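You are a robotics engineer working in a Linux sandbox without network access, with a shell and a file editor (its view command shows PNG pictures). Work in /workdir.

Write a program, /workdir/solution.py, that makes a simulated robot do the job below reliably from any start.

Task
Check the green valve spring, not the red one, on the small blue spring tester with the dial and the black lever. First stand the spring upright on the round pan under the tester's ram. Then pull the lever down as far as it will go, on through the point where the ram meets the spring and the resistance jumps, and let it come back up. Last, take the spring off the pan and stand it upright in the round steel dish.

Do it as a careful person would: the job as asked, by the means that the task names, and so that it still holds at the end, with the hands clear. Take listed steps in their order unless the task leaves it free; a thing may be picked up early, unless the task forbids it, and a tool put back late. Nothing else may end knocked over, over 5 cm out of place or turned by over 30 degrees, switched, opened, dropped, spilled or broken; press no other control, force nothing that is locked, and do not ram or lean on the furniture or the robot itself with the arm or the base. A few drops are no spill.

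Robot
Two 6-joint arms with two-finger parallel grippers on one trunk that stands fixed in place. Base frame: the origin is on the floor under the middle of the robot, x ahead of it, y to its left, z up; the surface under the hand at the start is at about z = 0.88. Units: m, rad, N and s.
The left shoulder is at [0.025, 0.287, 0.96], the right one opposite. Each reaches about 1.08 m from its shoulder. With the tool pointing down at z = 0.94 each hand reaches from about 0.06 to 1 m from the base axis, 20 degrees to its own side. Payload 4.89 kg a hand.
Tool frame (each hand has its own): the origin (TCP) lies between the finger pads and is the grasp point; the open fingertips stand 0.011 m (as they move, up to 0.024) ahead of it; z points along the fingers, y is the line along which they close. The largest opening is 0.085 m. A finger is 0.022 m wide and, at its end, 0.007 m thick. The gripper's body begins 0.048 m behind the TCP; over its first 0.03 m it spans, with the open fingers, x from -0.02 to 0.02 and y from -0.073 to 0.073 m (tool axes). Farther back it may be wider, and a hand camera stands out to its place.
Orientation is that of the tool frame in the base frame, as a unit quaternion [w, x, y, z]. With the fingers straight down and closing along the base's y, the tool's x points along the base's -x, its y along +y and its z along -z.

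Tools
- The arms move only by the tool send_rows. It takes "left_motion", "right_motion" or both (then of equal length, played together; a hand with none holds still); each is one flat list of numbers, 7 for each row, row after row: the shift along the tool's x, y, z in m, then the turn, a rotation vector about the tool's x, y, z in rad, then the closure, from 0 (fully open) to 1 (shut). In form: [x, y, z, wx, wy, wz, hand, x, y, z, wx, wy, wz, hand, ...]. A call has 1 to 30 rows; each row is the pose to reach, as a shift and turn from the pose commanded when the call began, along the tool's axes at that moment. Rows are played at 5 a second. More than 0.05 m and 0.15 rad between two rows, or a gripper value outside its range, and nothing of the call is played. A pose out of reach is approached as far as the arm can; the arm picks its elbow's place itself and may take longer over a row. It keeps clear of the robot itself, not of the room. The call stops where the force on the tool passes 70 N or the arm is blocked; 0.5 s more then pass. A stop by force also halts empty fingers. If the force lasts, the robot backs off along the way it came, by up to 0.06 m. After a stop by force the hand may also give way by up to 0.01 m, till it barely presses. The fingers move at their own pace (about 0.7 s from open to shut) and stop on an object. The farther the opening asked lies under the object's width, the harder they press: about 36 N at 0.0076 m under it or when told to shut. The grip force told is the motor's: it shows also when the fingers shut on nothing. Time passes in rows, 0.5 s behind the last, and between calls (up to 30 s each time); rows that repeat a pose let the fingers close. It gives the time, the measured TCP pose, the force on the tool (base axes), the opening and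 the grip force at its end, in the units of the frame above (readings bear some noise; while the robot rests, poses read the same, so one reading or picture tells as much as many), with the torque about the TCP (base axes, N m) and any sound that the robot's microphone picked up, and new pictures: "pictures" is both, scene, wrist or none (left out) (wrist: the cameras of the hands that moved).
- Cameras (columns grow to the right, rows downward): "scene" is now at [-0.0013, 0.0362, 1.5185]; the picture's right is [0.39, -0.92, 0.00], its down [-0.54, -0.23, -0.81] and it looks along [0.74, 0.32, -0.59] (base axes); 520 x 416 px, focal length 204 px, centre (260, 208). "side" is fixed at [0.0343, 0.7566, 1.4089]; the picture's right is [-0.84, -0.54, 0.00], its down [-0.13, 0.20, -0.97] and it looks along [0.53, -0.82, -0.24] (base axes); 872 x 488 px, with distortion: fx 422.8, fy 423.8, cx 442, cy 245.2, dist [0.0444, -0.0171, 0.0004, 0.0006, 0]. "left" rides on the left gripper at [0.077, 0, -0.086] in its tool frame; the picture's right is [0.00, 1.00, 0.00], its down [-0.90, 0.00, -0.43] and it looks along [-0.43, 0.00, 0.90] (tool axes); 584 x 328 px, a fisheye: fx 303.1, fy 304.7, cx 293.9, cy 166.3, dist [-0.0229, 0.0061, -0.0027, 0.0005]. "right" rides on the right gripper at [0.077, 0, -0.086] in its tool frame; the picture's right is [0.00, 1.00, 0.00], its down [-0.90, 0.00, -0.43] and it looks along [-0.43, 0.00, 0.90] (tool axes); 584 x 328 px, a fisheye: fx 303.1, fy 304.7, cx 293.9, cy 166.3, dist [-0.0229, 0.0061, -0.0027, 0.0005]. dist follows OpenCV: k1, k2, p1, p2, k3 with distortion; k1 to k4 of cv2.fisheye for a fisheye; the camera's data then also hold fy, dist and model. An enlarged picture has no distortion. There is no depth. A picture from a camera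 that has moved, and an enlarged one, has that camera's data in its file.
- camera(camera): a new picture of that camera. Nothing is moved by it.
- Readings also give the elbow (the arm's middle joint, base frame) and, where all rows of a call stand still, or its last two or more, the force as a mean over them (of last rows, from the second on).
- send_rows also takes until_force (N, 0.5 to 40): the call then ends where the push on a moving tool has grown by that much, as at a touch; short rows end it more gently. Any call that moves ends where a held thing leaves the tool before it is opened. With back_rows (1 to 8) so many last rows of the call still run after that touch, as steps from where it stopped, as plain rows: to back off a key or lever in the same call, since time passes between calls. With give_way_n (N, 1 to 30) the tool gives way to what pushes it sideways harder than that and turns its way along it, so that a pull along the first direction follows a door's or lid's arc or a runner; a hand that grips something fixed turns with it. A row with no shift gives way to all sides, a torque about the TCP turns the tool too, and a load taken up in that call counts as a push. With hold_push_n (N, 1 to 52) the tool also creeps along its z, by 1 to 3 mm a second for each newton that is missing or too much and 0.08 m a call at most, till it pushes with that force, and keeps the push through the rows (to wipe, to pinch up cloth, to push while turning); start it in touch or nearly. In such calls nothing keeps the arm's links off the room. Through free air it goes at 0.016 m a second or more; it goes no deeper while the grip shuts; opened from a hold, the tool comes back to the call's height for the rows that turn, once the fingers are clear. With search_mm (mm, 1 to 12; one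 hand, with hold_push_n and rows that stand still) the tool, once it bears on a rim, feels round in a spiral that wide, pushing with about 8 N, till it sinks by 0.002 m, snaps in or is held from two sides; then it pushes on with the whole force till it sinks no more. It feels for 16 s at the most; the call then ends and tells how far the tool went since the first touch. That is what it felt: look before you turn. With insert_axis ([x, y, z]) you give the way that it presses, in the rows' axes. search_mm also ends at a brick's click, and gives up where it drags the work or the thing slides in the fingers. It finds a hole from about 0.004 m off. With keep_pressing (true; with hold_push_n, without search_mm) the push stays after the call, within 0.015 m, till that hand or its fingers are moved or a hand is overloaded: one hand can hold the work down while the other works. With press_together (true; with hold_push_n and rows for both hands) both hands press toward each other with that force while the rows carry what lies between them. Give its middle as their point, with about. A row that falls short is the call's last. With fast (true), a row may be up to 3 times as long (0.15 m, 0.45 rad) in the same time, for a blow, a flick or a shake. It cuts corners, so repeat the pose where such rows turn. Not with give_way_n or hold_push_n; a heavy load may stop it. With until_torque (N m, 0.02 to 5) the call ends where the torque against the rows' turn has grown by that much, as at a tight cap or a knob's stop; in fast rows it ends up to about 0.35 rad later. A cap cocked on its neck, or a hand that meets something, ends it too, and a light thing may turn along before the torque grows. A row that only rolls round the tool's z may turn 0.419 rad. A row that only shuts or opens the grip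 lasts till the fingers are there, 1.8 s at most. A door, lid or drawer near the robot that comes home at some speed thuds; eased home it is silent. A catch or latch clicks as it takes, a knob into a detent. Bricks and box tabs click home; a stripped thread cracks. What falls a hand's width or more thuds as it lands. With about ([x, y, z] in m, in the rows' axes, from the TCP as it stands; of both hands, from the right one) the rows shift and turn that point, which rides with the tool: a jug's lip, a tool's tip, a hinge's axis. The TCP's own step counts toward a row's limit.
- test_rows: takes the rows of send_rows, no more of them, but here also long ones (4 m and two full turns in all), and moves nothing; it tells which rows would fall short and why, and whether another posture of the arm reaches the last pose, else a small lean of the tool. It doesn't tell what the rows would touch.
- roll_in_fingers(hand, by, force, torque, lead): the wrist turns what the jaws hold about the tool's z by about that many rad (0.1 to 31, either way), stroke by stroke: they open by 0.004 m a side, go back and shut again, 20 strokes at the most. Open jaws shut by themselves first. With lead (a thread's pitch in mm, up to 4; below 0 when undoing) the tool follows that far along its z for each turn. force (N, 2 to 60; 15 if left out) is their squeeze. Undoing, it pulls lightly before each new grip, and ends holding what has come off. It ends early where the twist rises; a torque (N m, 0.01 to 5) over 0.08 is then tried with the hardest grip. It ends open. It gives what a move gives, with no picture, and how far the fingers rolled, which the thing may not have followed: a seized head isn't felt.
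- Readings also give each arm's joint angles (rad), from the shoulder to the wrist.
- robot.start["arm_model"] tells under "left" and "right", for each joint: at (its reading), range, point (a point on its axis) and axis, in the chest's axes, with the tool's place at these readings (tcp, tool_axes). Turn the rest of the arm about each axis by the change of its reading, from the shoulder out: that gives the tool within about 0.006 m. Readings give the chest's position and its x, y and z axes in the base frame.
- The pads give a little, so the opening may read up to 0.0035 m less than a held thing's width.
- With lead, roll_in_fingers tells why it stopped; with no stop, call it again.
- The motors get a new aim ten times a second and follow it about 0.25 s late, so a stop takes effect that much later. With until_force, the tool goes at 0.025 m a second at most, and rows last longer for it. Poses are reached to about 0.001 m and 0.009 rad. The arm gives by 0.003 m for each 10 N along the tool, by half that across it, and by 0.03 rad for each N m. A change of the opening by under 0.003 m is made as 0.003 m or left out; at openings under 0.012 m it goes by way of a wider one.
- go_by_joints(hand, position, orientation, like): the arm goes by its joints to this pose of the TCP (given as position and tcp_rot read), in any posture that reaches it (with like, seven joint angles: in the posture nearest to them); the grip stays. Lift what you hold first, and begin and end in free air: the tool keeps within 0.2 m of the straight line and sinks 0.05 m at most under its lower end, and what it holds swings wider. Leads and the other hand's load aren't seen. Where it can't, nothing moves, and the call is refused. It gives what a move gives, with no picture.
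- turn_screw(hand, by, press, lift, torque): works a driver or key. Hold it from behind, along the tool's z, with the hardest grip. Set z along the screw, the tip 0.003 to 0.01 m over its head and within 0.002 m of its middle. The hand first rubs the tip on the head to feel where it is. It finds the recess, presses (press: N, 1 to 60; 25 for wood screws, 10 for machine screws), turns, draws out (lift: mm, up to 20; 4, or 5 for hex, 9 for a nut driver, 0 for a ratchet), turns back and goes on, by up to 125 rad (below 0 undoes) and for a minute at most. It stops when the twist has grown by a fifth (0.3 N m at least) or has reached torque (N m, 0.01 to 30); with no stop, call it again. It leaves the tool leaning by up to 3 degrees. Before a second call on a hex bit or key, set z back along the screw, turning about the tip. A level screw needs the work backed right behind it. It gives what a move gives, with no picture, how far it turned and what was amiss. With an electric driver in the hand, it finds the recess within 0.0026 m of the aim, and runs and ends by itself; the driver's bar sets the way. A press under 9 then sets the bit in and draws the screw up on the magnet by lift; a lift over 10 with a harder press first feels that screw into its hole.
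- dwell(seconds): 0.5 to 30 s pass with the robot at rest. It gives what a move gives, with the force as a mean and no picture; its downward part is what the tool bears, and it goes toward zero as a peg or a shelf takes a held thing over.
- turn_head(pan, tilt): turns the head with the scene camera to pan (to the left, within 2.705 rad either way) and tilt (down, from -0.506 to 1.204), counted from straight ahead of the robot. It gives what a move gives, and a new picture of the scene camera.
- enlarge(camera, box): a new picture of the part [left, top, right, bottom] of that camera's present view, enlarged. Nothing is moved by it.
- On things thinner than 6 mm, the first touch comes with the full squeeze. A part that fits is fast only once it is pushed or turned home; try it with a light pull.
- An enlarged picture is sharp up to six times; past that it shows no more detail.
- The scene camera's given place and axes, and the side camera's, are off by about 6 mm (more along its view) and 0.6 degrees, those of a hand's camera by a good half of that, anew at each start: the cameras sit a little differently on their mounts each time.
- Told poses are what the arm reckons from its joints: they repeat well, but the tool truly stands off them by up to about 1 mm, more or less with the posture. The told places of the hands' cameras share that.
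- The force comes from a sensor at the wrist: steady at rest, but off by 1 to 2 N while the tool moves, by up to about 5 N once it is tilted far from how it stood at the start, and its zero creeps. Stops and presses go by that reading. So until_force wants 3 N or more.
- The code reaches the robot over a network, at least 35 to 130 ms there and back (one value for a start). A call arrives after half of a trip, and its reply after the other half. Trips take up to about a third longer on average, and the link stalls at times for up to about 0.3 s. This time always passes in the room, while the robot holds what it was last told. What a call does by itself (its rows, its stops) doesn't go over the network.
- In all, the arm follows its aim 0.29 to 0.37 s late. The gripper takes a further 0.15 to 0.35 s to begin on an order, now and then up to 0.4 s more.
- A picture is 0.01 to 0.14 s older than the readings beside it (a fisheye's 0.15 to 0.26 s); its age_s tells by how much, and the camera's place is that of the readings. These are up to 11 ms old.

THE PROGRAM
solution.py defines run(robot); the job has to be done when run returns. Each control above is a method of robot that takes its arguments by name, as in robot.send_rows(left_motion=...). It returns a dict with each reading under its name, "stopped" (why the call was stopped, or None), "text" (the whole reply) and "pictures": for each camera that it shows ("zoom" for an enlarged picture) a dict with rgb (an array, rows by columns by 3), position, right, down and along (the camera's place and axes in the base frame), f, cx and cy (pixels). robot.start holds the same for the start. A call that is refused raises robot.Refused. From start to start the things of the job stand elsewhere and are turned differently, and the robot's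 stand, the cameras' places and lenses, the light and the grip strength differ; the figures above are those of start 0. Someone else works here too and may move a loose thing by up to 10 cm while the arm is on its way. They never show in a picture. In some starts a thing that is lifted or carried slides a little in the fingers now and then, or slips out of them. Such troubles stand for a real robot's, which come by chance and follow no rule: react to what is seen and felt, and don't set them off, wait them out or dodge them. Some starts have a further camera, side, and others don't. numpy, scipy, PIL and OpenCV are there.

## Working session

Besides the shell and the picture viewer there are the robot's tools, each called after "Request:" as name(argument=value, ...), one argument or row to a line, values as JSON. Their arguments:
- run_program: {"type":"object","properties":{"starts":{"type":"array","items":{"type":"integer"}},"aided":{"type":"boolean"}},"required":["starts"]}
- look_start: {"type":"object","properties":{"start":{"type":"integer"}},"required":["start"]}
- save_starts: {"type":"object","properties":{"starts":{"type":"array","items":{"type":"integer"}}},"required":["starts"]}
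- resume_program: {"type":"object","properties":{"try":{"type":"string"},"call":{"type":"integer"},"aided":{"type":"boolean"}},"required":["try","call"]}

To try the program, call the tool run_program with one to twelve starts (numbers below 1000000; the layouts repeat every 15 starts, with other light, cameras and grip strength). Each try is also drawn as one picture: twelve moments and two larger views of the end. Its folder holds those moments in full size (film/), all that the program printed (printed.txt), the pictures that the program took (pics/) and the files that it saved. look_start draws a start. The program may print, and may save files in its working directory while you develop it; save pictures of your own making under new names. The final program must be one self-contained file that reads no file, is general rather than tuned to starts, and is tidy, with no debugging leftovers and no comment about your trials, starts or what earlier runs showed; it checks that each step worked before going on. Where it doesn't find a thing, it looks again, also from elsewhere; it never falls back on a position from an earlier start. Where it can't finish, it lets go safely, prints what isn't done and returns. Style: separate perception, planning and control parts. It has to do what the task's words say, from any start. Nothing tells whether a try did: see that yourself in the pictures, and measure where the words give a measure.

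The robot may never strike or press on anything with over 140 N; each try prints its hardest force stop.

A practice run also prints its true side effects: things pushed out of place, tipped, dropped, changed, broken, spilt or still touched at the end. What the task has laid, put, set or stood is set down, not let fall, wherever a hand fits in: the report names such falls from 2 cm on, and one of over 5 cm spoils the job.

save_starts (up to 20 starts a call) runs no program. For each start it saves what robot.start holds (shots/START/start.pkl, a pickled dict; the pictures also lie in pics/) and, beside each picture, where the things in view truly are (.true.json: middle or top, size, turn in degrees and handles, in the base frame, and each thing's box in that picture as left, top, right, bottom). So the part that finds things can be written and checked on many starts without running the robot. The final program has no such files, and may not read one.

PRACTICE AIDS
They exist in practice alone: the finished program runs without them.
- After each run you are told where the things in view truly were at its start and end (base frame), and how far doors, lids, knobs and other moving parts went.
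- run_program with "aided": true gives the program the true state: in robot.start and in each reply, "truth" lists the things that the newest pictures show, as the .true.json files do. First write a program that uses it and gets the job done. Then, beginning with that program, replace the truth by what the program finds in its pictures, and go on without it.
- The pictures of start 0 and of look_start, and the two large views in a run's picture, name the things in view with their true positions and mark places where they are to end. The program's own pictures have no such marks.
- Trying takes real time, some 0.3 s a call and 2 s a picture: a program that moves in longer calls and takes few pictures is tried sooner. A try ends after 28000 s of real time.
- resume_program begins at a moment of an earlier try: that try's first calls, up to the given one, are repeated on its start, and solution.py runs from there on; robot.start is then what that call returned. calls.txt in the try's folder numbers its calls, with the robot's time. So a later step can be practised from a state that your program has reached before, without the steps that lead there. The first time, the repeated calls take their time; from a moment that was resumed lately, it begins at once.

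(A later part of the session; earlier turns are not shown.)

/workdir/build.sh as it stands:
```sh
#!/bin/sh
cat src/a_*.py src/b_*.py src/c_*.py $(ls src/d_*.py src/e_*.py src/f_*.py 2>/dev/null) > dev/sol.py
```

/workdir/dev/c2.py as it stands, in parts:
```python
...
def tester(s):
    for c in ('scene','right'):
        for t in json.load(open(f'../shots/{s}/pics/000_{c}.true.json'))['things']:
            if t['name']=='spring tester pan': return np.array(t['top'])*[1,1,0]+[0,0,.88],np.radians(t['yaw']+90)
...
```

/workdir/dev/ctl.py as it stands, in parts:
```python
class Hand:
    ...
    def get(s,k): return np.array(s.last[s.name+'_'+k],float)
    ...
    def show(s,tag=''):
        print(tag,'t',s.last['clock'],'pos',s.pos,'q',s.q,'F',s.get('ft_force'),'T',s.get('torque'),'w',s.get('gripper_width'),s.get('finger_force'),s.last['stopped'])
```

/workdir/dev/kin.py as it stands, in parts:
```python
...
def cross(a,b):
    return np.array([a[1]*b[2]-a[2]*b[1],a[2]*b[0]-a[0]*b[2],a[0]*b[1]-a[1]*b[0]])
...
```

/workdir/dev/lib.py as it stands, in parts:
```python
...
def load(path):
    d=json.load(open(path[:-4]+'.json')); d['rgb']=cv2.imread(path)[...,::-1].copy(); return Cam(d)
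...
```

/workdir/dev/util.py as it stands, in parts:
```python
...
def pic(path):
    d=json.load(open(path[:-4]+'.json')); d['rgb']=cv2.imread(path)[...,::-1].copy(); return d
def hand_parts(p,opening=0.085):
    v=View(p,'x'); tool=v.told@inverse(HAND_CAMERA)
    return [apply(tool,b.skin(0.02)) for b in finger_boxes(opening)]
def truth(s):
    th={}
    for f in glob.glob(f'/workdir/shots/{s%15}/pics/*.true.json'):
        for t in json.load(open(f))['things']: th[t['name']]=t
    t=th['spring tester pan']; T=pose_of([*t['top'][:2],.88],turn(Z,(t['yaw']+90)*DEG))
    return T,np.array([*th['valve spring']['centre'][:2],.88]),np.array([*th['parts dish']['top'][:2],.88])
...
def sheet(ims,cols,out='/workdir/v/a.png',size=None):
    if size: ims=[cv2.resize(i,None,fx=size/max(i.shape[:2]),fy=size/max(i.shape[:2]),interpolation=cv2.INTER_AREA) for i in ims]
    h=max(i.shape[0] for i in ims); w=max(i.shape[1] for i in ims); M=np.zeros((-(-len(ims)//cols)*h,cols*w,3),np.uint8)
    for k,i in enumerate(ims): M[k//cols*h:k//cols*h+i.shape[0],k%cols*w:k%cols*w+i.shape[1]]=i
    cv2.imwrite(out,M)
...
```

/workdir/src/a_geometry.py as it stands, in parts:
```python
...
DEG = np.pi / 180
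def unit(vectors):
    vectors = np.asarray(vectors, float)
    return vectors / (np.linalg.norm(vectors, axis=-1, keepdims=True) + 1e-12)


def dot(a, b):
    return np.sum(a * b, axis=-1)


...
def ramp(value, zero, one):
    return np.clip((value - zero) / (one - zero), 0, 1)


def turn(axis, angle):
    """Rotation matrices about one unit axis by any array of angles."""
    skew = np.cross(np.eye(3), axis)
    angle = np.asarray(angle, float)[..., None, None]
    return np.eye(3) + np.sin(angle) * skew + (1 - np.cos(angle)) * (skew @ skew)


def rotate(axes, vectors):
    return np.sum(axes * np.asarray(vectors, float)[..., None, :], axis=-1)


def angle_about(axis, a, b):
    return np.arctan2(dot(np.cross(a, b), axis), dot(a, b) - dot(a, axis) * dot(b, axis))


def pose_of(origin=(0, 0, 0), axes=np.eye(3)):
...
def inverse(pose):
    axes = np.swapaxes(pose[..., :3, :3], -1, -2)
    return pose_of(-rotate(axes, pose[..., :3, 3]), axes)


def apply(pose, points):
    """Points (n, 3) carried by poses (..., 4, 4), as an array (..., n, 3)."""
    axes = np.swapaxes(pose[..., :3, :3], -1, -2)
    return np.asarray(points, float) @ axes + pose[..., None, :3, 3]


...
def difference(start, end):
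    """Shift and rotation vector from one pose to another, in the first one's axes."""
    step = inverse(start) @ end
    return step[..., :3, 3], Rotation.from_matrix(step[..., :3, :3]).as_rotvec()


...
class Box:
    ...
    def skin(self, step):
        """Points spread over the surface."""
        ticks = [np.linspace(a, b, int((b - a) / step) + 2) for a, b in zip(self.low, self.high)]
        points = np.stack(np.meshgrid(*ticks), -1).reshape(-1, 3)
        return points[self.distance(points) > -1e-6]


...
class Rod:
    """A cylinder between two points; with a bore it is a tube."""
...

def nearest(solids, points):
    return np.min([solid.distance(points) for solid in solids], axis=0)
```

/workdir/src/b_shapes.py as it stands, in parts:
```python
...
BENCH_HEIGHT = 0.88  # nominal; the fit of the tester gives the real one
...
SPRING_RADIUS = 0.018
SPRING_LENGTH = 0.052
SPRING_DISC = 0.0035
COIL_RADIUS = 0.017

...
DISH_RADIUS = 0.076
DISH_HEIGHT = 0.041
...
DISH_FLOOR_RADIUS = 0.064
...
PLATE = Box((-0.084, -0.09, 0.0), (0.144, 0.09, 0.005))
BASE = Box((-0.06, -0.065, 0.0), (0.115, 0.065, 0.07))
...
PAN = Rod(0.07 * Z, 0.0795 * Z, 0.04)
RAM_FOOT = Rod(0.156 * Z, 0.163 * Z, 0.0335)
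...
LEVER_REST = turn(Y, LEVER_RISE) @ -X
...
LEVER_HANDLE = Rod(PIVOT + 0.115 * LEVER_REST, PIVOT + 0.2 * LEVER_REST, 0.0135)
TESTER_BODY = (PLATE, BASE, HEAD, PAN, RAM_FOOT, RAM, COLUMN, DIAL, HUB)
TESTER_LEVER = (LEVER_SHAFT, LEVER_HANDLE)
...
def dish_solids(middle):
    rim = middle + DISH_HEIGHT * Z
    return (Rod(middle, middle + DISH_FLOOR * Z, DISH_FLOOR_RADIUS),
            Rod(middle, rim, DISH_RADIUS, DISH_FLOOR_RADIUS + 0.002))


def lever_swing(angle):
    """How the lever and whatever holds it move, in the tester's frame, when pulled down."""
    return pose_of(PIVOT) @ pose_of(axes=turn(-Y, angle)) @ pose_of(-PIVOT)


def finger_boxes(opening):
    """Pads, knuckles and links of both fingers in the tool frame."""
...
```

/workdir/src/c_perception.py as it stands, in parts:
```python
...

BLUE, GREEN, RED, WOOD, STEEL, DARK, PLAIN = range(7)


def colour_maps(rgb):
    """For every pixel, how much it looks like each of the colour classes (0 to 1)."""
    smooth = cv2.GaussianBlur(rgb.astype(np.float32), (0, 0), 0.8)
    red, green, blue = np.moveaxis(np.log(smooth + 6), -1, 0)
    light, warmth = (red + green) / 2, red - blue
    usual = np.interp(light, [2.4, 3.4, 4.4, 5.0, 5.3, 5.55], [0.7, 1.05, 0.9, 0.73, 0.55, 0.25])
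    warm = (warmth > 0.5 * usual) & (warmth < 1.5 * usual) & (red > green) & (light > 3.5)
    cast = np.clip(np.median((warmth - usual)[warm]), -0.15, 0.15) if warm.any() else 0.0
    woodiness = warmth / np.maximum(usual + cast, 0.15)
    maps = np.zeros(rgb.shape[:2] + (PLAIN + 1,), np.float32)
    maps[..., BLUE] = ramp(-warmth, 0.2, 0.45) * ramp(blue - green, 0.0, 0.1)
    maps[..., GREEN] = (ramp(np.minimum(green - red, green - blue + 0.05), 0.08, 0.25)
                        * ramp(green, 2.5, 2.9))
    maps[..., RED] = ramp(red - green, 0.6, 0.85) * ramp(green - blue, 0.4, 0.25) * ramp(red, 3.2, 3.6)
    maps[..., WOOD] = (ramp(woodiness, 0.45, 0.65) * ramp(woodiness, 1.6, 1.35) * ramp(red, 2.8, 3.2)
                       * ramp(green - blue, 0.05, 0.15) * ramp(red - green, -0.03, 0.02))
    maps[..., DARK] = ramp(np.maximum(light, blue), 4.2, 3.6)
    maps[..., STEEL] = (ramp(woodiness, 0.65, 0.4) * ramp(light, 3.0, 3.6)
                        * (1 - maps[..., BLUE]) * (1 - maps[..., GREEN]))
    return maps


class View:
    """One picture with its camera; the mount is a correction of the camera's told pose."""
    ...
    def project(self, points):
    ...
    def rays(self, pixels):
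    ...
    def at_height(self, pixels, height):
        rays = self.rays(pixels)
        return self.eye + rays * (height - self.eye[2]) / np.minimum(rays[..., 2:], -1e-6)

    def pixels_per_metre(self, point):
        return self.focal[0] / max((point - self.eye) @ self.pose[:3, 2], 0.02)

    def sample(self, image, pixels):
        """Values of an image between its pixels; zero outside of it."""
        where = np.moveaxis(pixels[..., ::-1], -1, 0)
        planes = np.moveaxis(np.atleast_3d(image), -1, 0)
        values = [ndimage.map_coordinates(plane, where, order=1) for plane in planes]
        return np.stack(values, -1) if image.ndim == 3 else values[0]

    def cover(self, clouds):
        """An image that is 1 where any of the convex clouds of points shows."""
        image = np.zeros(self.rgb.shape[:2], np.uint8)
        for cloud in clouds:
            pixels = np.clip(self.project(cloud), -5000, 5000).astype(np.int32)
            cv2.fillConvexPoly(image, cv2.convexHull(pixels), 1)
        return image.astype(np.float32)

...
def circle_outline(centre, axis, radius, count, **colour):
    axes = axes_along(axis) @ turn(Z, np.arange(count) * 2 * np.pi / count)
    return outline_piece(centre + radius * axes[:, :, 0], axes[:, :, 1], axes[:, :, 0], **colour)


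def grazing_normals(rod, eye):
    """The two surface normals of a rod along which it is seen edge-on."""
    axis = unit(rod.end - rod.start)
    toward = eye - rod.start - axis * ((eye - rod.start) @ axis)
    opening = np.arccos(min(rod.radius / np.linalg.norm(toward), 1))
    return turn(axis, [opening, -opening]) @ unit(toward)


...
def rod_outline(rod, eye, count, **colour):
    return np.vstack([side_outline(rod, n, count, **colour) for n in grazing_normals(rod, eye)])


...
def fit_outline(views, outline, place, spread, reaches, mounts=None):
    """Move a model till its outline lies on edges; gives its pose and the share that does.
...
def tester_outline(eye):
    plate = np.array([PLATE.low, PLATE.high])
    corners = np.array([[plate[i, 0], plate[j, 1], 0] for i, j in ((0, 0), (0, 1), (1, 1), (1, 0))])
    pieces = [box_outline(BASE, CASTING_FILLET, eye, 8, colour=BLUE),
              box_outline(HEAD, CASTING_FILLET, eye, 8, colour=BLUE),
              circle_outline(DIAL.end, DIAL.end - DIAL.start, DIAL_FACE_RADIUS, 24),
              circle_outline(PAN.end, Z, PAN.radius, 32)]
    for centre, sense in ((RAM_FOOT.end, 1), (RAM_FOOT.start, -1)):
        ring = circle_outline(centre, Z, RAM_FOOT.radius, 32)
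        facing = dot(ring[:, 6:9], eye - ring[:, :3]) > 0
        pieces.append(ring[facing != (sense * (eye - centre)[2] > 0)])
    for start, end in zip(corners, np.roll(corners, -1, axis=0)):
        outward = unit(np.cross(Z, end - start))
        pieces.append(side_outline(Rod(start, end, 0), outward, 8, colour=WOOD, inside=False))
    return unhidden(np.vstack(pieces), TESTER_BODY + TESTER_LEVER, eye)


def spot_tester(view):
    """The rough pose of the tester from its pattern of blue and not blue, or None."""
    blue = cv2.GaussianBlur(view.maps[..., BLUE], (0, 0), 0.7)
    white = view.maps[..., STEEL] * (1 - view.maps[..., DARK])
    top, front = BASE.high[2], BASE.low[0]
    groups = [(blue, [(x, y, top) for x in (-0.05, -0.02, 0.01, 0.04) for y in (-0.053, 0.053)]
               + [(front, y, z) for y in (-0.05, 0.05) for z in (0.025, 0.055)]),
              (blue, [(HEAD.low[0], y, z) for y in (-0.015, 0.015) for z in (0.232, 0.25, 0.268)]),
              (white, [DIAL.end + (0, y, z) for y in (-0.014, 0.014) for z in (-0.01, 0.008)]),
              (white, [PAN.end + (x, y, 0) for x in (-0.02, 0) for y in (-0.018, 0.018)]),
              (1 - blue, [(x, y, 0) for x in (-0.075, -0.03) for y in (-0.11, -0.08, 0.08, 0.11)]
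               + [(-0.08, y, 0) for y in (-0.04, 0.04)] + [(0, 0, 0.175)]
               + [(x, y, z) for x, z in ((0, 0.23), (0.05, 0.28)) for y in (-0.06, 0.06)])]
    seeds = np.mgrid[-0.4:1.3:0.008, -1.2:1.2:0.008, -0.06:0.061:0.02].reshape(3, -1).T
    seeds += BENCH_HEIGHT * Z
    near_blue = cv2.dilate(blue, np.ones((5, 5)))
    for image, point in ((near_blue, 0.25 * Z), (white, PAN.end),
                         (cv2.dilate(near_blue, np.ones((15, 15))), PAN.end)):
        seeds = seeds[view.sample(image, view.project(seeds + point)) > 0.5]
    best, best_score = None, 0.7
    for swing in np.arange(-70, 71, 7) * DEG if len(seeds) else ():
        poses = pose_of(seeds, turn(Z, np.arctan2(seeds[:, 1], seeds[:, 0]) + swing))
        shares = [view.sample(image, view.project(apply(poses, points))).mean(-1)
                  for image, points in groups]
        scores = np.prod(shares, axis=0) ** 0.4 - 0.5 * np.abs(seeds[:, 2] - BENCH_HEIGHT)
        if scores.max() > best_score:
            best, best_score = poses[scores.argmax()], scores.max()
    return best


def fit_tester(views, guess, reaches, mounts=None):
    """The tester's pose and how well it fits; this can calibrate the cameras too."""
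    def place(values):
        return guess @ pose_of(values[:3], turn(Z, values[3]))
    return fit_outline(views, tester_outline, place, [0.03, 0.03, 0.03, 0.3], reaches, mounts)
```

View /workdir/v/a.png

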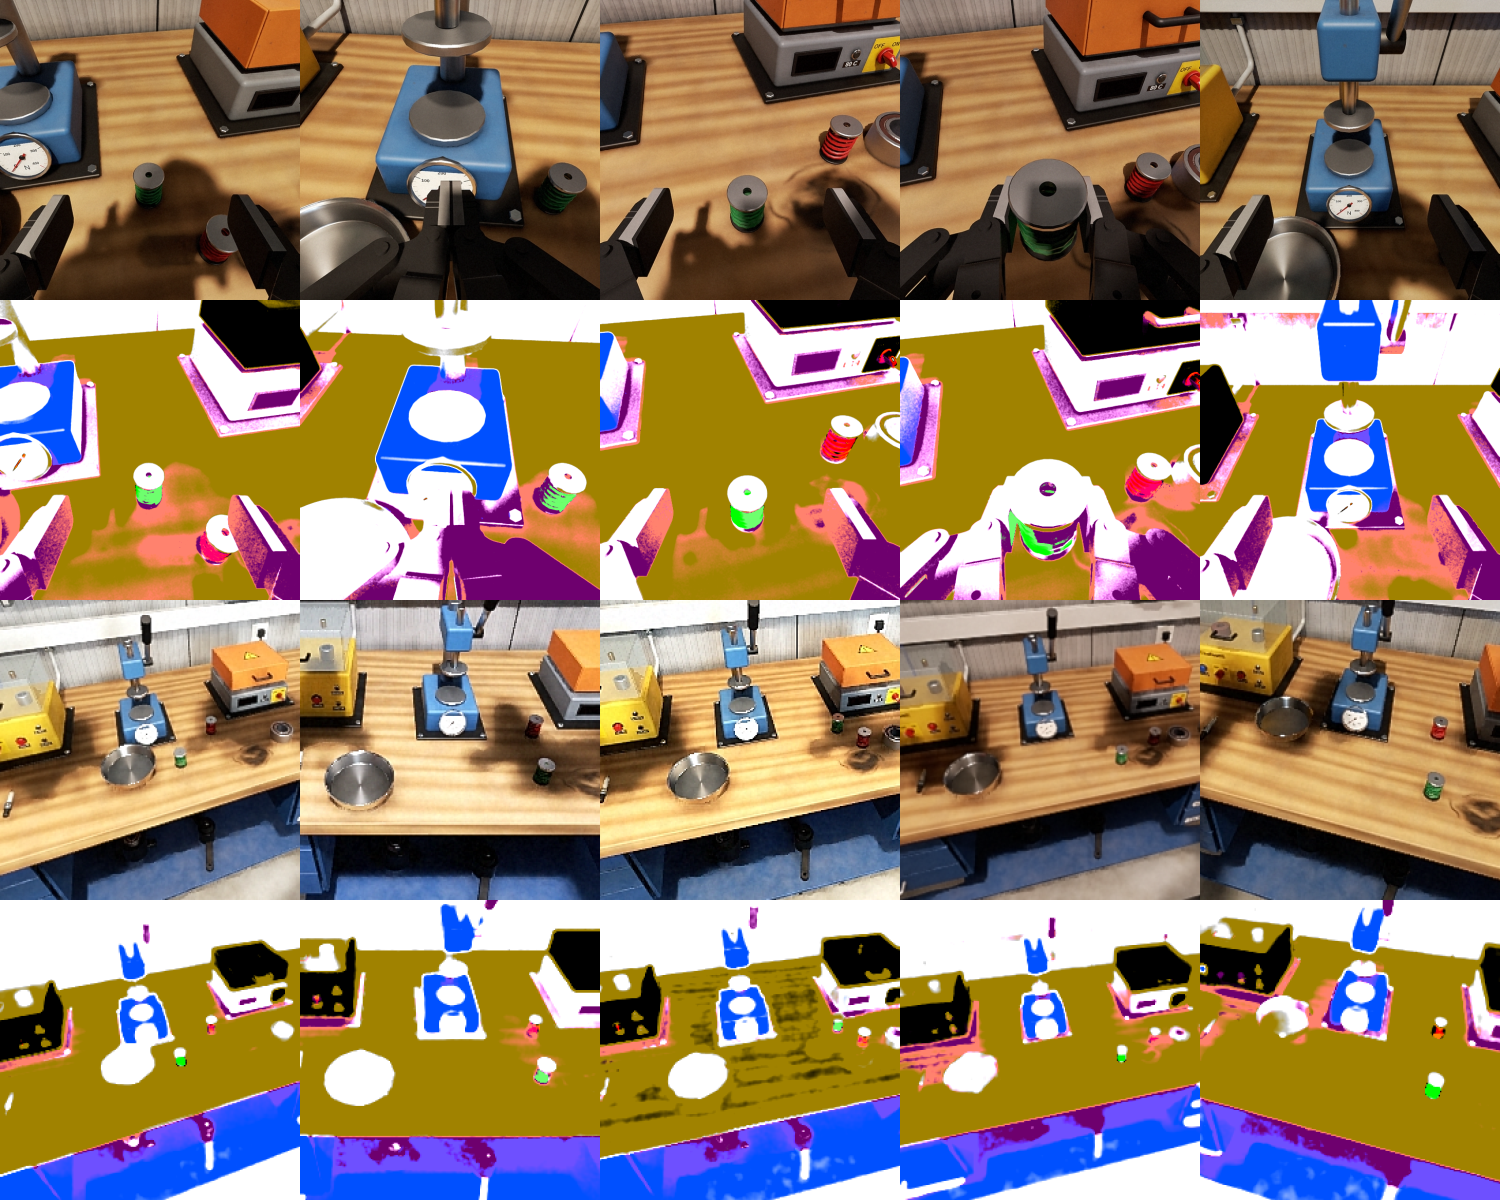

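```bash
cd /workdir && python3 - <<'EOF'
p='src/a_geometry.py'; s=open(p).read()
s=s[:s.index("def nearest(")]+'''class Group:
    """Solids that share a frame. Far from them the distance is a lower bound."""

    def __init__(self, pose, solids):
        self.pose, self.solids = pose, solids
        skin = np.vstack([solid.skin(0.03) for solid in solids])
        self.bounds = Box(skin.min(0) - 0.003, skin.max(0) + 0.003)

    def distance(self, points):
        local = (points - self.pose[:3, 3]) @ self.pose[:3, :3]
        gaps = self.bounds.distance(local)
        near = gaps < 0.08
        gaps[near] = nearest(self.solids, local[near])
        return gaps


def nearest(solids, points):
    return np.min([solid.distance(points) for solid in solids], axis=0)


def trace(solids, origins, rays):
    """How far each ray runs before it meets one of the solids, up to about 2 m."""
    depth = np.zeros(np.broadcast_shapes(np.shape(origins), np.shape(rays))[:-1])
    for _ in range(25):
        depth += np.clip(nearest(solids, origins + depth[..., None] * rays), 0, 2 - depth)
    return depth


def lattice(*ticks):
    """All combinations of the given values, one to a row."""
    return np.stack(np.meshgrid(*ticks, indexing="ij"), -1).reshape(-1, len(ticks))

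'''
s=s.replace('''        ticks = [np.linspace(a, b, int((b - a) / step) + 2) for a, b in zip(self.low, self.high)]
        points = np.stack(np.meshgrid(*ticks), -1).reshape(-1, 3)
''','''        points = lattice(*[np.linspace(a, b, int((b - a) / step) + 2)
                           for a, b in zip(self.low, self.high)])
''')
open(p,'w').write(s)
p='src/c_perception.py'; s=open(p).read()
s=s.replace("ramp(red - green, -0.03, 0.02))","ramp(red - green, -0.05, -0.01))")
s=s.replace('''    seeds = np.mgrid[-0.4:1.3:0.008, -1.2:1.2:0.008, -0.06:0.061:0.02].reshape(3, -1).T
    seeds += BENCH_HEIGHT * Z
''','''    seeds = lattice(np.arange(-0.4, 1.3, 0.008), np.arange(-1.2, 1.2, 0.008),
                    BENCH_HEIGHT + np.linspace(-0.06, 0.06, 7))
''')
open(p,'w').write(s)
EOF
cat > src/c_things.py <<'EOF'

def find_lever(view, tester):
    """How far down the lever is, or None if its black handle does not show."""
    angles = np.arange(-2, 78) * DEG
    poses = tester @ lever_swing(angles)
    core = apply(poses, np.linspace(LEVER_HANDLE.start, LEVER_HANDLE.end, 10)[1:-1])
    aside = unit(np.cross(core[:, -1] - core[:, 0], view.eye - core[:, 0]))[:, None]
    dark = view.maps[..., DARK] * view.free
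    inner, outer = (sum(view.sample(dark, view.project(core + side * offset * aside)).mean(1)
                        for side in (-1, 1)) / 2 for offset in (0.008, 0.021))
    scores = inner - outer
    if scores.max() < 0.4:
        return None
    guess = angles[scores.argmax()]

    def outline(eye):
        rims = [circle_outline(end, LEVER_REST, LEVER_HANDLE.radius, 16, colour=DARK)
                for end in (LEVER_HANDLE.start, LEVER_HANDLE.end)]
        return np.vstack([rod_outline(LEVER_HANDLE, eye, 8, colour=DARK),
                          end_outline(rims[0], -LEVER_REST, eye), end_outline(rims[1], LEVER_REST, eye)])

    pose, quality = fit_outline([view], outline, lambda values: tester @ lever_swing(guess + values[0]),
                                [0.1], [0.008, 0.004])
    return angle_about(-tester[:3, 1], Z, pose[:3, 2]) if quality > 0.35 else None


# ---- The dish -------------------------------------------------------------------------

def find_dish(view, tester):
    """The middle of the dish, a round of steel with wood about it, or None."""
    spots = apply(tester, lattice(*WORK_AREA, [0]))
    spots = spots[Group(tester, [PLATE]).distance(spots) > DISH_FLOOR_RADIUS - 0.02]
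    ring = turn(Z, np.arange(24) * np.pi / 12)[:, :, 0]
    inner = np.vstack([ring * radius + DISH_HEIGHT * Z for radius in (0.02, 0.045, 0.065)])
    outer = ring * (DISH_RADIUS + 0.014) + DISH_HEIGHT * Z / 2
    seen = view.free * (1 - view.cover([apply(tester, box.skin(0.05)) for box in (PLATE, BASE)]))
    steel = np.maximum(view.maps[..., STEEL], view.maps[..., GREEN])
    scores = np.ones(len(spots))
    for image, mask, points in ((steel, view.free, inner), (view.maps[..., WOOD], seen, outer)):
        pixels = view.project(spots[:, None] + points)
        shown = view.sample(mask, pixels).mean(1)
        scores *= view.sample(image * mask, pixels).mean(1) / np.maximum(shown, 0.5)
    if scores.max() < 0.35:
        return None
    guess = spots[scores.argmax()]
    rim = circle_outline(DISH_HEIGHT * Z, Z, DISH_RADIUS, 72)
    pose, quality = fit_outline([view], lambda eye: rim, lambda values: pose_of(guess + [*values, 0]),
                                [0.02, 0.02], [0.014, 0.009, 0.005, 0.003])
    shown = view.sample(view.free, view.project(apply(pose, rim[:, :3]))).mean()
    return pose[:3, 3] if quality > 0.45 and shown > 0.5 else None


# ---- The springs ----------------------------------------------------------------------

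class SpringEvidence:
    """Scores poses of a spring by casting the rays of a patch of pixels at them."""

    def __init__(self, view, paint, middle, solids):
        half = 0.055 * view.pixels_per_metre(middle)
        pixels = view.project(middle) + lattice(*[np.linspace(-half, half, 44)] * 2)
        pixels = pixels[view.sample(view.free, pixels) > 0.5]
        self.view, self.rays = view, view.rays(pixels)
        self.cell = (2 * half / 43 / view.focal[0]) ** 2
        self.depth = trace(solids, view.eye, self.rays) + 0.004
        maps = view.sample(view.maps, pixels)
        self.painted = maps[:, paint]
        black = maps[:, DARK] * (1 - maps[:, WOOD])
        coil = 2 * self.painted - (1 - self.painted) * (1 - black)
        cap = 1.5 * maps[:, STEEL] * (1 - self.painted) - 1
        foot = 1.3 * black * (1 - self.painted) - 1
        self.gains = np.stack([foot, coil, cap]).astype(np.float32)

    def parts(self, poses):
        """For each pose and ray: 0 foot, 1 coil, 2 cap, and whether the ray shows it."""
        eye = rotate(np.swapaxes(poses[:, :3, :3], 1, 2), self.view.eye - poses[:, :3, 3])
        ex, ey, ez = eye.T[:, :, None].astype(np.float32)
        dx, dy, dz = np.moveaxis((self.rays @ poses[:, :3, :3]).astype(np.float32), -1, 0)
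        flat = dx ** 2 + dy ** 2 + 1e-9
        closest = -(ex * dx + ey * dy) / flat
        inside = SPRING_RADIUS ** 2 - (ex + closest * dx) ** 2 - (ey + closest * dy) ** 2
        half = np.sqrt(np.maximum(inside, 0) / flat)
        ends = -ez / (dz + 1e-9), (SPRING_LENGTH - ez) / (dz + 1e-9)
        entry = np.maximum(closest - half, np.minimum(*ends))
        shown = (entry < np.minimum(closest + half, np.maximum(*ends))) & (entry < self.depth)
        height = ez + entry * dz
        return (height > SPRING_DISC).astype(int) + (height > SPRING_LENGTH - SPRING_DISC), shown

    def score(self, poses):
        parts, shown = self.parts(poses)
        return np.sum(self.gains[parts, np.arange(len(self.rays))] * shown, axis=1)

    def climb(self, place, values, steps):
        """The best pose near the given values, by ever finer grids, with its score."""
        grid = lattice(*[np.arange(-2, 3) * step if step else [0] for step in steps])
        for scale in (1, 0.5, 0.25, 0.1):
            scores = self.score(place(values + scale * grid))
            values = values + scale * grid[scores.argmax()]
        return values, scores.max()

    def convinced(self, pose):
        """Whether enough painted coil shows there, and little paint beside it."""
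        parts, shown = self.parts(pose[None])
        coil = (shown & (parts == 1))[0]
        paint = self.painted[coil].sum()
        area = paint * self.cell * np.sum((pose[:3, 3] - self.view.eye) ** 2)
        return (area > 6e-5 and paint > 0.2 * coil.sum() and paint > 0.5 * self.painted.sum()
                and self.score(pose[None])[0] > 0.1 * shown.sum())


def spring_outline(eye):
    cap = circle_outline(SPRING_LENGTH * Z, Z, SPRING_RADIUS, 40)
    foot = circle_outline(0 * Z, Z, SPRING_RADIUS, 32)
    coil = Rod(SPRING_DISC * Z, (SPRING_LENGTH - SPRING_DISC) * Z, COIL_RADIUS)
    pieces = [cap if eye[2] > SPRING_LENGTH else end_outline(cap, Z, eye), end_outline(foot, -Z, eye)]
    if np.hypot(*eye[:2]) > 2 * SPRING_RADIUS:
        pieces.append(rod_outline(coil, eye, 10))
    return np.vstack(pieces)


def resting_poses(values, tester, solids):
    """Spring poses for rows of x and y of its middle, its heading and its tilt."""
    axes = turn(Z, values[..., 2]) @ turn(Y, values[..., 3])
    middle = values[..., :3] * [1, 1, 0] + (tester[2, 3] + 0.1) * Z
    drop = np.minimum(trace(solids, middle, -Z), 0.1)
    rise = np.where(np.abs(axes[..., 2, 2]) > 0.5, SPRING_LENGTH / 2, SPRING_RADIUS)
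    middle = middle + (rise - drop)[..., None] * Z
    return pose_of(middle - axes[..., 2] * SPRING_LENGTH / 2, axes)


def paint_blobs(view, paint):
    """The middle pixels of the larger patches of a paint, largest first."""
    mask = (view.maps[..., paint] * view.free > 0.4).astype(np.uint8)
    count, labels = cv2.connectedComponents(cv2.dilate(mask, np.ones((9, 9))))
    areas = ndimage.sum_labels(mask, labels, np.arange(1, count))
    return [np.array(ndimage.center_of_mass(mask, labels, index + 1))[::-1]
            for index in np.argsort(-areas)[:5] if areas[index] > 8]


def find_spring(view, paint, tester, solids):
    """The pose of the spring of that paint, standing, lying or on its cap, or None."""
    def place(values):
        return resting_poses(values, tester, solids)

    stances = [[(0, 0)], [(0, np.pi)], [(k * np.pi / 8, np.pi / 2) for k in range(16)]]
    offsets = lattice(*[np.linspace(-0.018, 0.018, 5)] * 2)
    for blob in paint_blobs(view, paint):
        middles = [view.at_height(blob, tester[2, 3] + lift + 0.022) for lift in (0, PAN.end[2])]
        local = apply(inverse(tester), middles)
        if not in_work_area(local[0]) and BASE.distance(local[1]) > 0.06:
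            continue
        middles = middles if BASE.distance(local[1]) < 0.06 else middles[:1]
        evidence = SpringEvidence(view, paint, middles[-1], solids)
        fits = []
        for middle, stance in product(middles, stances):
            starts = np.array([(*(middle[:2] + offset), *way) for offset in offsets for way in stance])
            steps = [0.005, 0.005, 0.15 * (len(stance) > 1), 0]
            fits.append(evidence.climb(place, starts[evidence.score(place(starts)).argmax()], steps))
        values, _ = max(fits, key=lambda fit: fit[1])
        if evidence.convinced(place(values)):
            return fit_outline([view], spring_outline, lambda change: place(values + [*change, 0]),
                               [0.002, 0.002, 0.05], [0.003, 0.002, 0.0012])[0]
    return None


def find_held_spring(view, tool, expected, opening):
    """The green spring's pose in the tool frame, near the expected one, or None."""
    centre = pose_of(apply(expected, [SPRING_LENGTH / 2 * Z])[0])

    def place(values):
        slide = pose_of(values[..., :3], turn(Y, values[..., 3]))
        return tool @ centre @ slide @ inverse(centre) @ expected

    evidence = SpringEvidence(view, GREEN, (tool @ centre)[:3, 3], [Group(tool, finger_boxes(opening))])
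    slides = np.linspace(-0.02, 0.02, 9)
    starts = lattice(slides, [0], slides, np.linspace(-0.9, 0.9, 13))
    scores = evidence.score(place(starts))
    values, _ = evidence.climb(place, starts[scores.argmax()], [0.003, 0, 0.003, 0.08])
    if not evidence.convinced(place(values)):
        return None
    pose, _ = fit_outline([view], spring_outline, lambda change: place(values + change),
                          [0.003, 0.001, 0.003, 0.08], [0.003, 0.002, 0.001, 0.0007])
    return inverse(tool) @ pose


# ---- Everything else on the bench -----------------------------------------------------

class Clutter:
    """The room that other things may take up: all that hides the bench top's wood.

    Each sighting is a view with the point clouds of the known things in it, which count
    as see-through. What lies behind the work area is taken to be solid.
    """
    CELL = 0.01

    def __init__(self, tester, sightings):
        self.tester = tester
        ticks = [np.arange(-0.5, 0.16, self.CELL), np.arange(-0.7, 0.7, self.CELL),
                 np.arange(0, 0.36, self.CELL)]
        self.corner = np.array([tick[0] for tick in ticks])
        cells = apply(tester, lattice(*ticks)).reshape(*map(len, ticks), 3)
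        clear = np.zeros(cells.shape[:3], bool)
        for view, known in sightings:
            bare = (view.maps[..., WOOD] > 0.5) | (cv2.dilate(view.cover(known), np.ones((7, 7))) > 0)
            bare = cv2.morphologyEx(bare.astype(np.float32), cv2.MORPH_OPEN, np.ones((5, 5)))
            clear |= view.sample(bare * view.free, view.project(cells)) > 0.5
        self.wood = ndimage.binary_opening(clear[..., 0], np.ones((3, 3)), border_value=1)
        clear[..., 0] = self.wood
        on_bench = np.cumsum(self.wood[:, np.abs(ticks[1]) < 0.3].mean(1) > 0.5) > 2
        taken = (np.cumsum(clear, axis=2) == 0) & on_bench[:, None, None]
        taken[..., 1:] |= taken[..., :-1].copy()
        self.gaps = (ndimage.distance_transform_edt(~taken) - 0.5) * self.CELL

    def _indices(self, points):
        local = (points - self.tester[:3, 3]) @ self.tester[:3, :3]
        return local, np.moveaxis((local - self.corner) / self.CELL, -1, 0)

    def distance(self, points):
        local, indices = self._indices(points)
        inside = np.clip(indices.T, 0, np.array(self.gaps.shape) - 1).T
        gaps = np.hypot(ndimage.map_coordinates(self.gaps, inside, order=1),
                        np.linalg.norm(indices - inside, axis=0) * self.CELL)
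        return np.minimum(gaps, TESTER_BACK - local[..., 0])

    def elbow_room(self, points):
        """How far the bare bench top reaches round each point."""
        room = ndimage.distance_transform_edt(self.wood) * self.CELL
        return ndimage.map_coordinates(room, self._indices(points)[1][:2], order=1)

EOF
python3 - <<'EOF'
p='/workdir/src/c_perception.py'; s=open(p).read()
s=s.replace('''def grazing_normals(''','''def end_outline(circle, outward, eye):
    """The arc of a rod's end circle that is part of the rod's silhouette."""
    sight = eye - circle[:, :3]
    return circle[(dot(circle[:, 6:9], sight) > 0) != (sight @ outward > 0)]


def grazing_normals(''')
old=s[s.index("    for centre, sense in ((RAM_FOOT.end"):s.index("    for start, end in zip(corners")]
s=s.replace(old,'''    for centre, outward in ((RAM_FOOT.end, Z), (RAM_FOOT.start, -Z)):
        pieces.append(end_outline(circle_outline(centre, Z, RAM_FOOT.radius, 32), outward, eye))
''')
s=s.replace('''range(7)
''','''range(7)
WORK_AREA = np.arange(-0.42, 0.14, 0.008), np.arange(-0.56, 0.56, 0.008)  # tester's frame


def in_work_area(point):
    return all(ticks[0] < value < ticks[-1] for ticks, value in zip(WORK_AREA, point))
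''',1)
open(p,'w').write(s)
p='/workdir/src/b_shapes.py'; s=open(p).read()
s=s.replace("TESTER_BODY =","TESTER_BACK = 0.15\nTESTER_BODY =",1)
open(p,'w').write(s)
EOF
./build.sh; cd dev; cat > t2.py <<'EOF'
from util import *
for r,s in (('007_start0',0),('008_start13',13)):
    L=pickle.load(open(f'../runs/{r}/log.pkl','rb')); T,g,d=truth(s)
    op={'hover':.085,'pre':.068,'at':.068,'shut':.0355*(s>0),'up':.0355*(s>0),'left on pan':.064,'back':.085}
    mounts={'right':np.zeros(6)}
    vs=[View(p,'right',hand_parts=hand_parts(p,op[tag])) for tag,p,*_ in L if tag in('left on pan','back')]
    f,q=fit_tester(vs,T,[.01,.006,.003,.002],mounts); print(r,mounts,difference(T,f),q)
    solids=[Group(T,TESTER_BODY),Group(np.eye(4),dish_solids(d))]
    for tag,p,tr,pos,R in L:
        v=View(p,'right',mounts['right'],hand_parts(p,op.get(tag,.085))); t=time.time(); out=[]
        sp=[np.array(x['centre']) for x in tr if x['name']=='valve spring']
        for paint in (GREEN,RED):
            f=find_spring(v,paint,T,solids)
            if f is None: out.append(None); continue
            c=apply(f,[.017*Z])[0]; out.append((min([(c-x)*1000 for x in sp] or [c],key=np.linalg.norm).round(1),f[2,2].round(1)))
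        dd=find_dish(v,T); lv=find_lever(v,T)
        print(tag,out,'dish',None if dd is None else ((dd-d)*1000).round(1),'lever',lv and round(lv/DEG,1),'%.1fs'%(time.time()-t))
        if s and tag in('shut','up'):
            tool=pose_of(pos,R); true=inverse(tool)@pose_of(sp[0]-.017*Z); t=time.time(); h=find_held_spring(v,tool,true,.0355); print('   held',None if h is None else difference(true,h),time.time()-t)
EOF
python3 t2.py
```

```text
007_start0 {'right': array([ 0.0001, -0.    ,  0.    , -0.0008,  0.0002, -0.0018])} (array([-0.0049, -0.0002,  0.0046]), array([0.    , 0.    , 0.0091])) 0.8568577766418457Traceback (most recent call last):
  File "/workdir/dev/t2.py", line 13, in <module>
    f=find_spring(v,paint,T,solids)
  File "/workdir/dev/sol.py", line 726, in find_spring
    if evidence.convinced(place(values)):
                          ~~~~~^^^^^^^^
  File "/workdir/dev/sol.py", line 709, in place
    return resting_poses(values, tester, solids)
  File "/workdir/dev/sol.py", line 691, in resting_poses
    drop = np.minimum(trace(solids, middle, -Z), 0.1)
                      ~~~~~^^^^^^^^^^^^^^^^^^^^
  File "/workdir/dev/sol.py", line 181, in trace
    depth += np.clip(nearest(solids, origins + depth[..., None] * rays), 0, 2 - depth)
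                     ~~~~~~~^^^^^^^^^^^^^^^^^^^^^^^^^^^^^^^^^^^^^^^^^^^
  File "/workdir/dev/sol.py", line 174, in nearest
    return np.min([solid.distance(points) for solid in solids], axis=0)
                   ~~~~~~~~~~~~~~^^^^^^^^
  File "/workdir/dev/sol.py", line 169, in distance
    gaps[near] = nearest(self.solids, local[near])
    ~~~~^^^^^^
TypeError: 'numpy.float64' object does not support item assignment
```

```bash
cd /workdir && sed -i 's/        gaps = self.bounds.distance(local)/        gaps = np.array(self.bounds.distance(local))/' src/a_geometry.py && ./build.sh && cd dev && sed -i 's/f,q=fit_tester(vs,T,\[.01,.006,.003,.002\],mounts)/f,q=fit_outline(vs,tester_outline,lambda x:T,[1.],[.01,.006,.003,.002],mounts)/' t2.py && python3 t2.py
```

```text
007_start0 {'right': array([-0.0002, -0.0008,  0.0061, -0.0014,  0.0017,  0.0002])} (array([0., 0., 0.]), array([0., 0., 0.])) 0.850011944770813
hover [(array([-3.1,  1.1, -0. ]), np.float64(1.0)), (array([-1.8,  1.8, -0. ]), np.float64(1.0))] dish None lever None 0.8s
pre [(array([-27. ,  -7.5,  -0. ]), np.float64(1.0)), None] dish None lever None 0.4s
at [(array([-3.5, -0.2, -0. ]), np.float64(1.0)), None] dish None lever None 0.4s
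shut [(array([-3.2,  0.4, -0. ]), np.float64(1.0)), (array([-13.4,  -8.8,   1. ]), np.float64(0.0))] dish None lever None 0.7s
up [(array([-2.9, -0.9, -0. ]), np.float64(1.0)), (array([-0.9,  1.5, -0. ]), np.float64(1.0))] dish None lever None 0.7s
before pan [(array([-3.1,  5.8, -0. ]), np.float64(1.0)), None] dish None lever None 0.5s
over [None, None] dish None lever None 0.1s
down [None, None] dish None lever None 0.1s
left on pan [(array([-4.9,  3.3, -0. ]), np.float64(1.0)), None] dish None lever None 0.8s
back [(array([-3.1, -1.7, -0. ]), np.float64(1.0)), (array([-1.9, -0.7, -0. ]), np.float64(1.0))] dish None lever None 0.7s
lever far [(array([ 1. , -1.4, -0. ]), np.float64(1.0)), (array([ 2.2, -0.8, -0. ]), np.float64(1.0))] dish [ 1.1 -1.5  0. ] lever None 0.7s
lever pre [(array([ 2.5, -0.5, -0. ]), np.float64(1.0)), (array([  -4.9, -141.3,   -0. ]), np.float64(1.0))] dish [ 1.9 -1.8  0. ] lever -0.8 0.7s
lever at [(array([ 2.7, -0. , -0. ]), np.float64(1.0)), (array([  -4.8, -140.5,   -0. ]), np.float64(1.0))] dish None lever None 0.9s
bottom [None, None] dish None lever None 0.1s
end [(array([ 1.2,  0.4, -0. ]), np.float64(1.0)), (array([  -6.2, -140.3,   -0. ]), np.float64(1.0))] dish [ 0.2 -0.6  0. ] lever -0.5 0.9s
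008_start13 {'right': array([ 0.0008,  0.0029,  0.0012,  0.0023,  0.0014, -0.0007])} (array([0., 0., 0.]), array([0., 0., 0.])) 0.8945379853248596
hover [(array([-2.5,  1.3, -0. ]), np.float64(1.0)), (array([-4.2,  4.1, -0. ]), np.float64(1.0))] dish None lever None 0.7s
pre [(array([-3.4,  1.4, -0. ]), np.float64(1.0)), (array([-4.6,  5.7, -0. ]), np.float64(1.0))] dish None lever None 0.8s
at [(array([-0.6,  0.3, -0. ]), np.float64(1.0)), (array([-2.7,  1.5, -0. ]), np.float64(1.0))] dish None lever None 0.7s
shut [(array([-0.4,  0.7, -0. ]), np.float64(1.0)), (array([-1.4, -0.1, -0. ]), np.float64(1.0))] dish None lever None 0.7s
   held (array([ 0.0011,  0.0005, -0.0049]), array([-0.0043, -0.016 , -0.    ])) 0.07318735122680664
up [None, (array([-2.3,  3.8, -0. ]), np.float64(1.0))] dish None lever None 0.6s
   held (array([ 0.0005,  0.0003, -0.0051]), array([-0.0012, -0.0046, -0.    ])) 0.09538078308105469
before pan [None, None] dish None lever None 0.3s
over [None, None] dish None lever None 0.1s
down [None, None] dish None lever None 0.1s
left on pan [None, None] dish None lever None 0.5s
back [None, None] dish [ 198.2 -551.1    0. ] lever None 0.1s
lever far [(array([ 4.8,  0.8, -0. ]), np.float64(1.0)), (array([ 126., -143.,   -0.]), np.float64(1.0))] dish [4.8 1.  0. ] lever -1.6 0.7s
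lever pre [None, (array([ 128.2, -142.8,   -0. ]), np.float64(1.0))] dish None lever -1.5 0.4s
lever at [None, None] dish None lever -1.2 0.3s
bottom [None, None] dish None lever None 0.1s
end [(array([ 3.9,  1.9, -0. ]), np.float64(1.0)), (array([ 45.4, -61.4,  18. ]), np.float64(-1.0))] dish None lever -1.1 0.6s
```

```bash
cd /workdir/dev && cat > v3.py <<'EOF'
from util import *
ims=[]
for r,s,tags,mt in (('007_start0',0,('at','shut'),[-0.0002,-0.0008,0.0055,-0.0014,0.0017,0.0002]),('008_start13',13,('hover','pre','at','shut'),[0.0008,0.0029,0.0012,0.0023,0.0014,-0.0007])):
    L=pickle.load(open(f'../runs/{r}/log.pkl','rb')); T,g,d=truth(s)
    for tag,p,tr,pos,R in L:
        if tag not in tags: continue
        v=View(p,'right',np.array(mt)); sp=[np.array(x['centre']) for x in tr if x['name']=='valve spring']
        for c in sp[:2 if tag=='shut' and s==0 or tag=='pre' else 1]:
            P=pose_of(c-.017*Z); u=v.project(c+.008*Z); h=.04*v.pixels_per_metre(c); k=400/(2*h)
            M=np.array([[k,0,200-k*u[0]],[0,k,200-k*u[1]]]); im=cv2.warpAffine(v.rgb[...,::-1],M,(400,400),flags=cv2.INTER_CUBIC); im=(255*(im/255.)**.7).astype(np.uint8)
            for z,col in ((0,(255,0,0)),(.048,(0,255,255)),(.052,(0,0,255))):
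                for w in v.project(apply(P,circle_outline(z*Z,Z,.018,24)[:,:3])): cv2.circle(im,tuple((M@[*w,1]).astype(int)),2,col,-1)
            ims.append(im)
sheet(ims,4)
EOF
python3 v3.py
```

```text
(no output)
```

View /workdir/v/a.png

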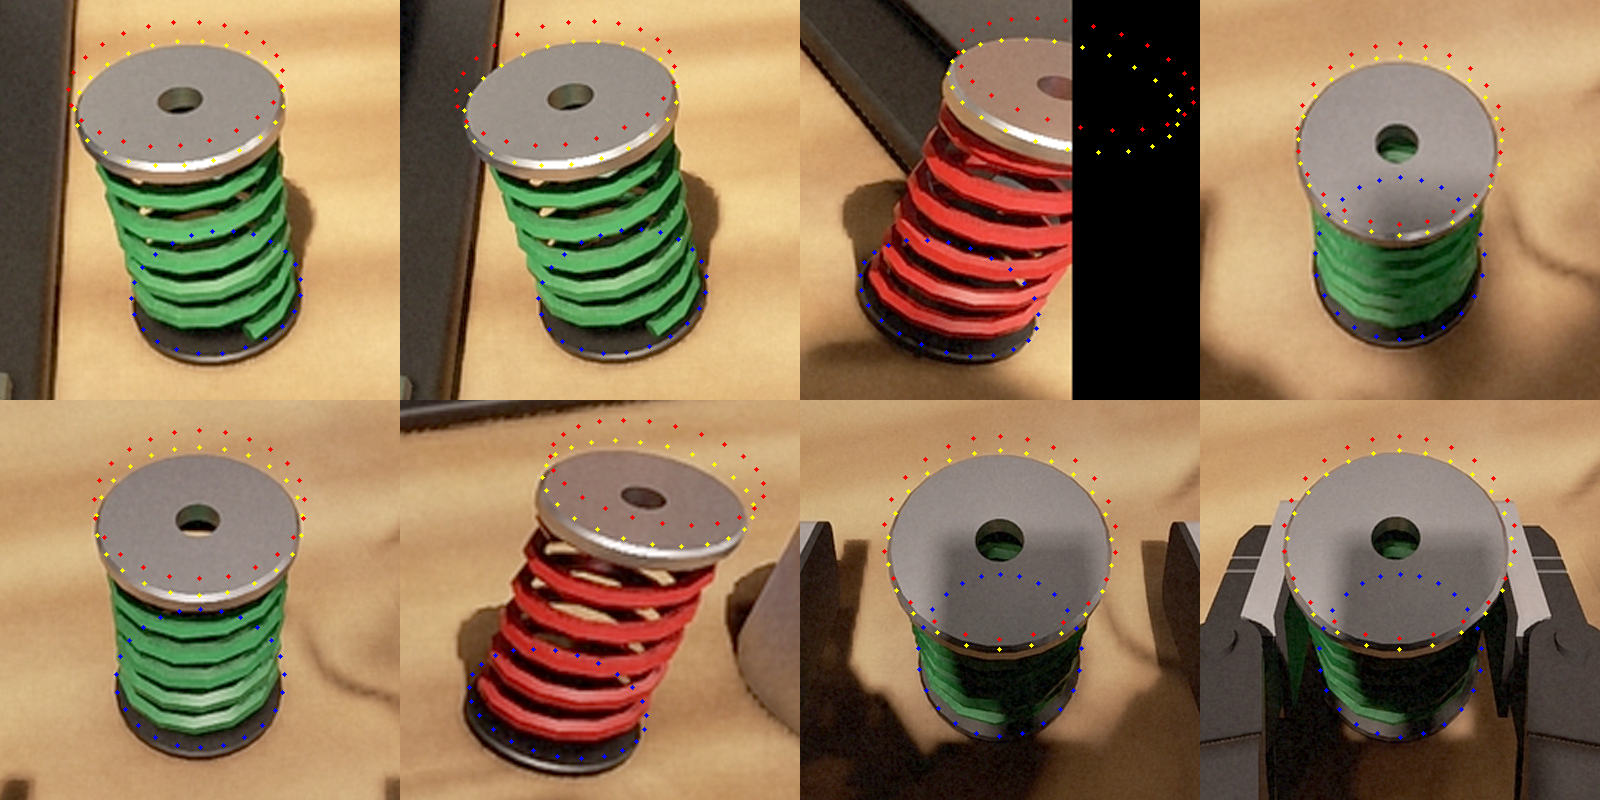

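```bash
cd /workdir && sed -i 's/SPRING_LENGTH = 0.052/SPRING_LENGTH = 0.0485/; s/COIL_RADIUS = 0.017$/COIL_RADIUS = 0.0172/' src/b_shapes.py && ./build.sh && cd dev && cat > v4.py <<'EOF'
from util import *
T,g,d=truth(0); mt=np.array([-0.0002,0.0005,0.005,-0.0015,0.0025,0.0017])
L=pickle.load(open(f'../runs/007_start0/log.pkl','rb'))
ps=[pic(f'../runs/004_start0/pics/{n:03d}_zoom.png') for n in (9,16,25,21)]+[p for tag,p,*_ in L if tag in('lever far','before pan')]
ims=[]
for p in ps:
    v=View(p,'r',mt); c=d+.03*Z; u=v.project(c); h=.1*v.pixels_per_metre(c); k=500/(2*h)
    M=np.array([[k,0,250-k*u[0]],[0,k,250-k*u[1]]]); im=cv2.warpAffine(v.rgb[...,::-1],M,(500,500),flags=cv2.INTER_CUBIC); im=(255*(im/255.)**.7).astype(np.uint8)
    for z,r,col in ((.004,.064,(255,0,0)),(.041,.076,(0,0,255))):
        for w in v.project(circle_outline(d+z*Z,Z,r,48)[:,:3]): cv2.circle(im,tuple((M@[*w,1]).astype(int)),2,col,-1)
    ims.append(im)
L=pickle.load(open(f'../runs/008_start13/log.pkl','rb')); ims+=[cv2.resize(p['rgb'][...,::-1],(500,500)) for tag,p,*_ in L if tag in('back','end')]
sheet(ims,4,size=400)
EOF
python3 v4.py
```

```text
(no output)
```

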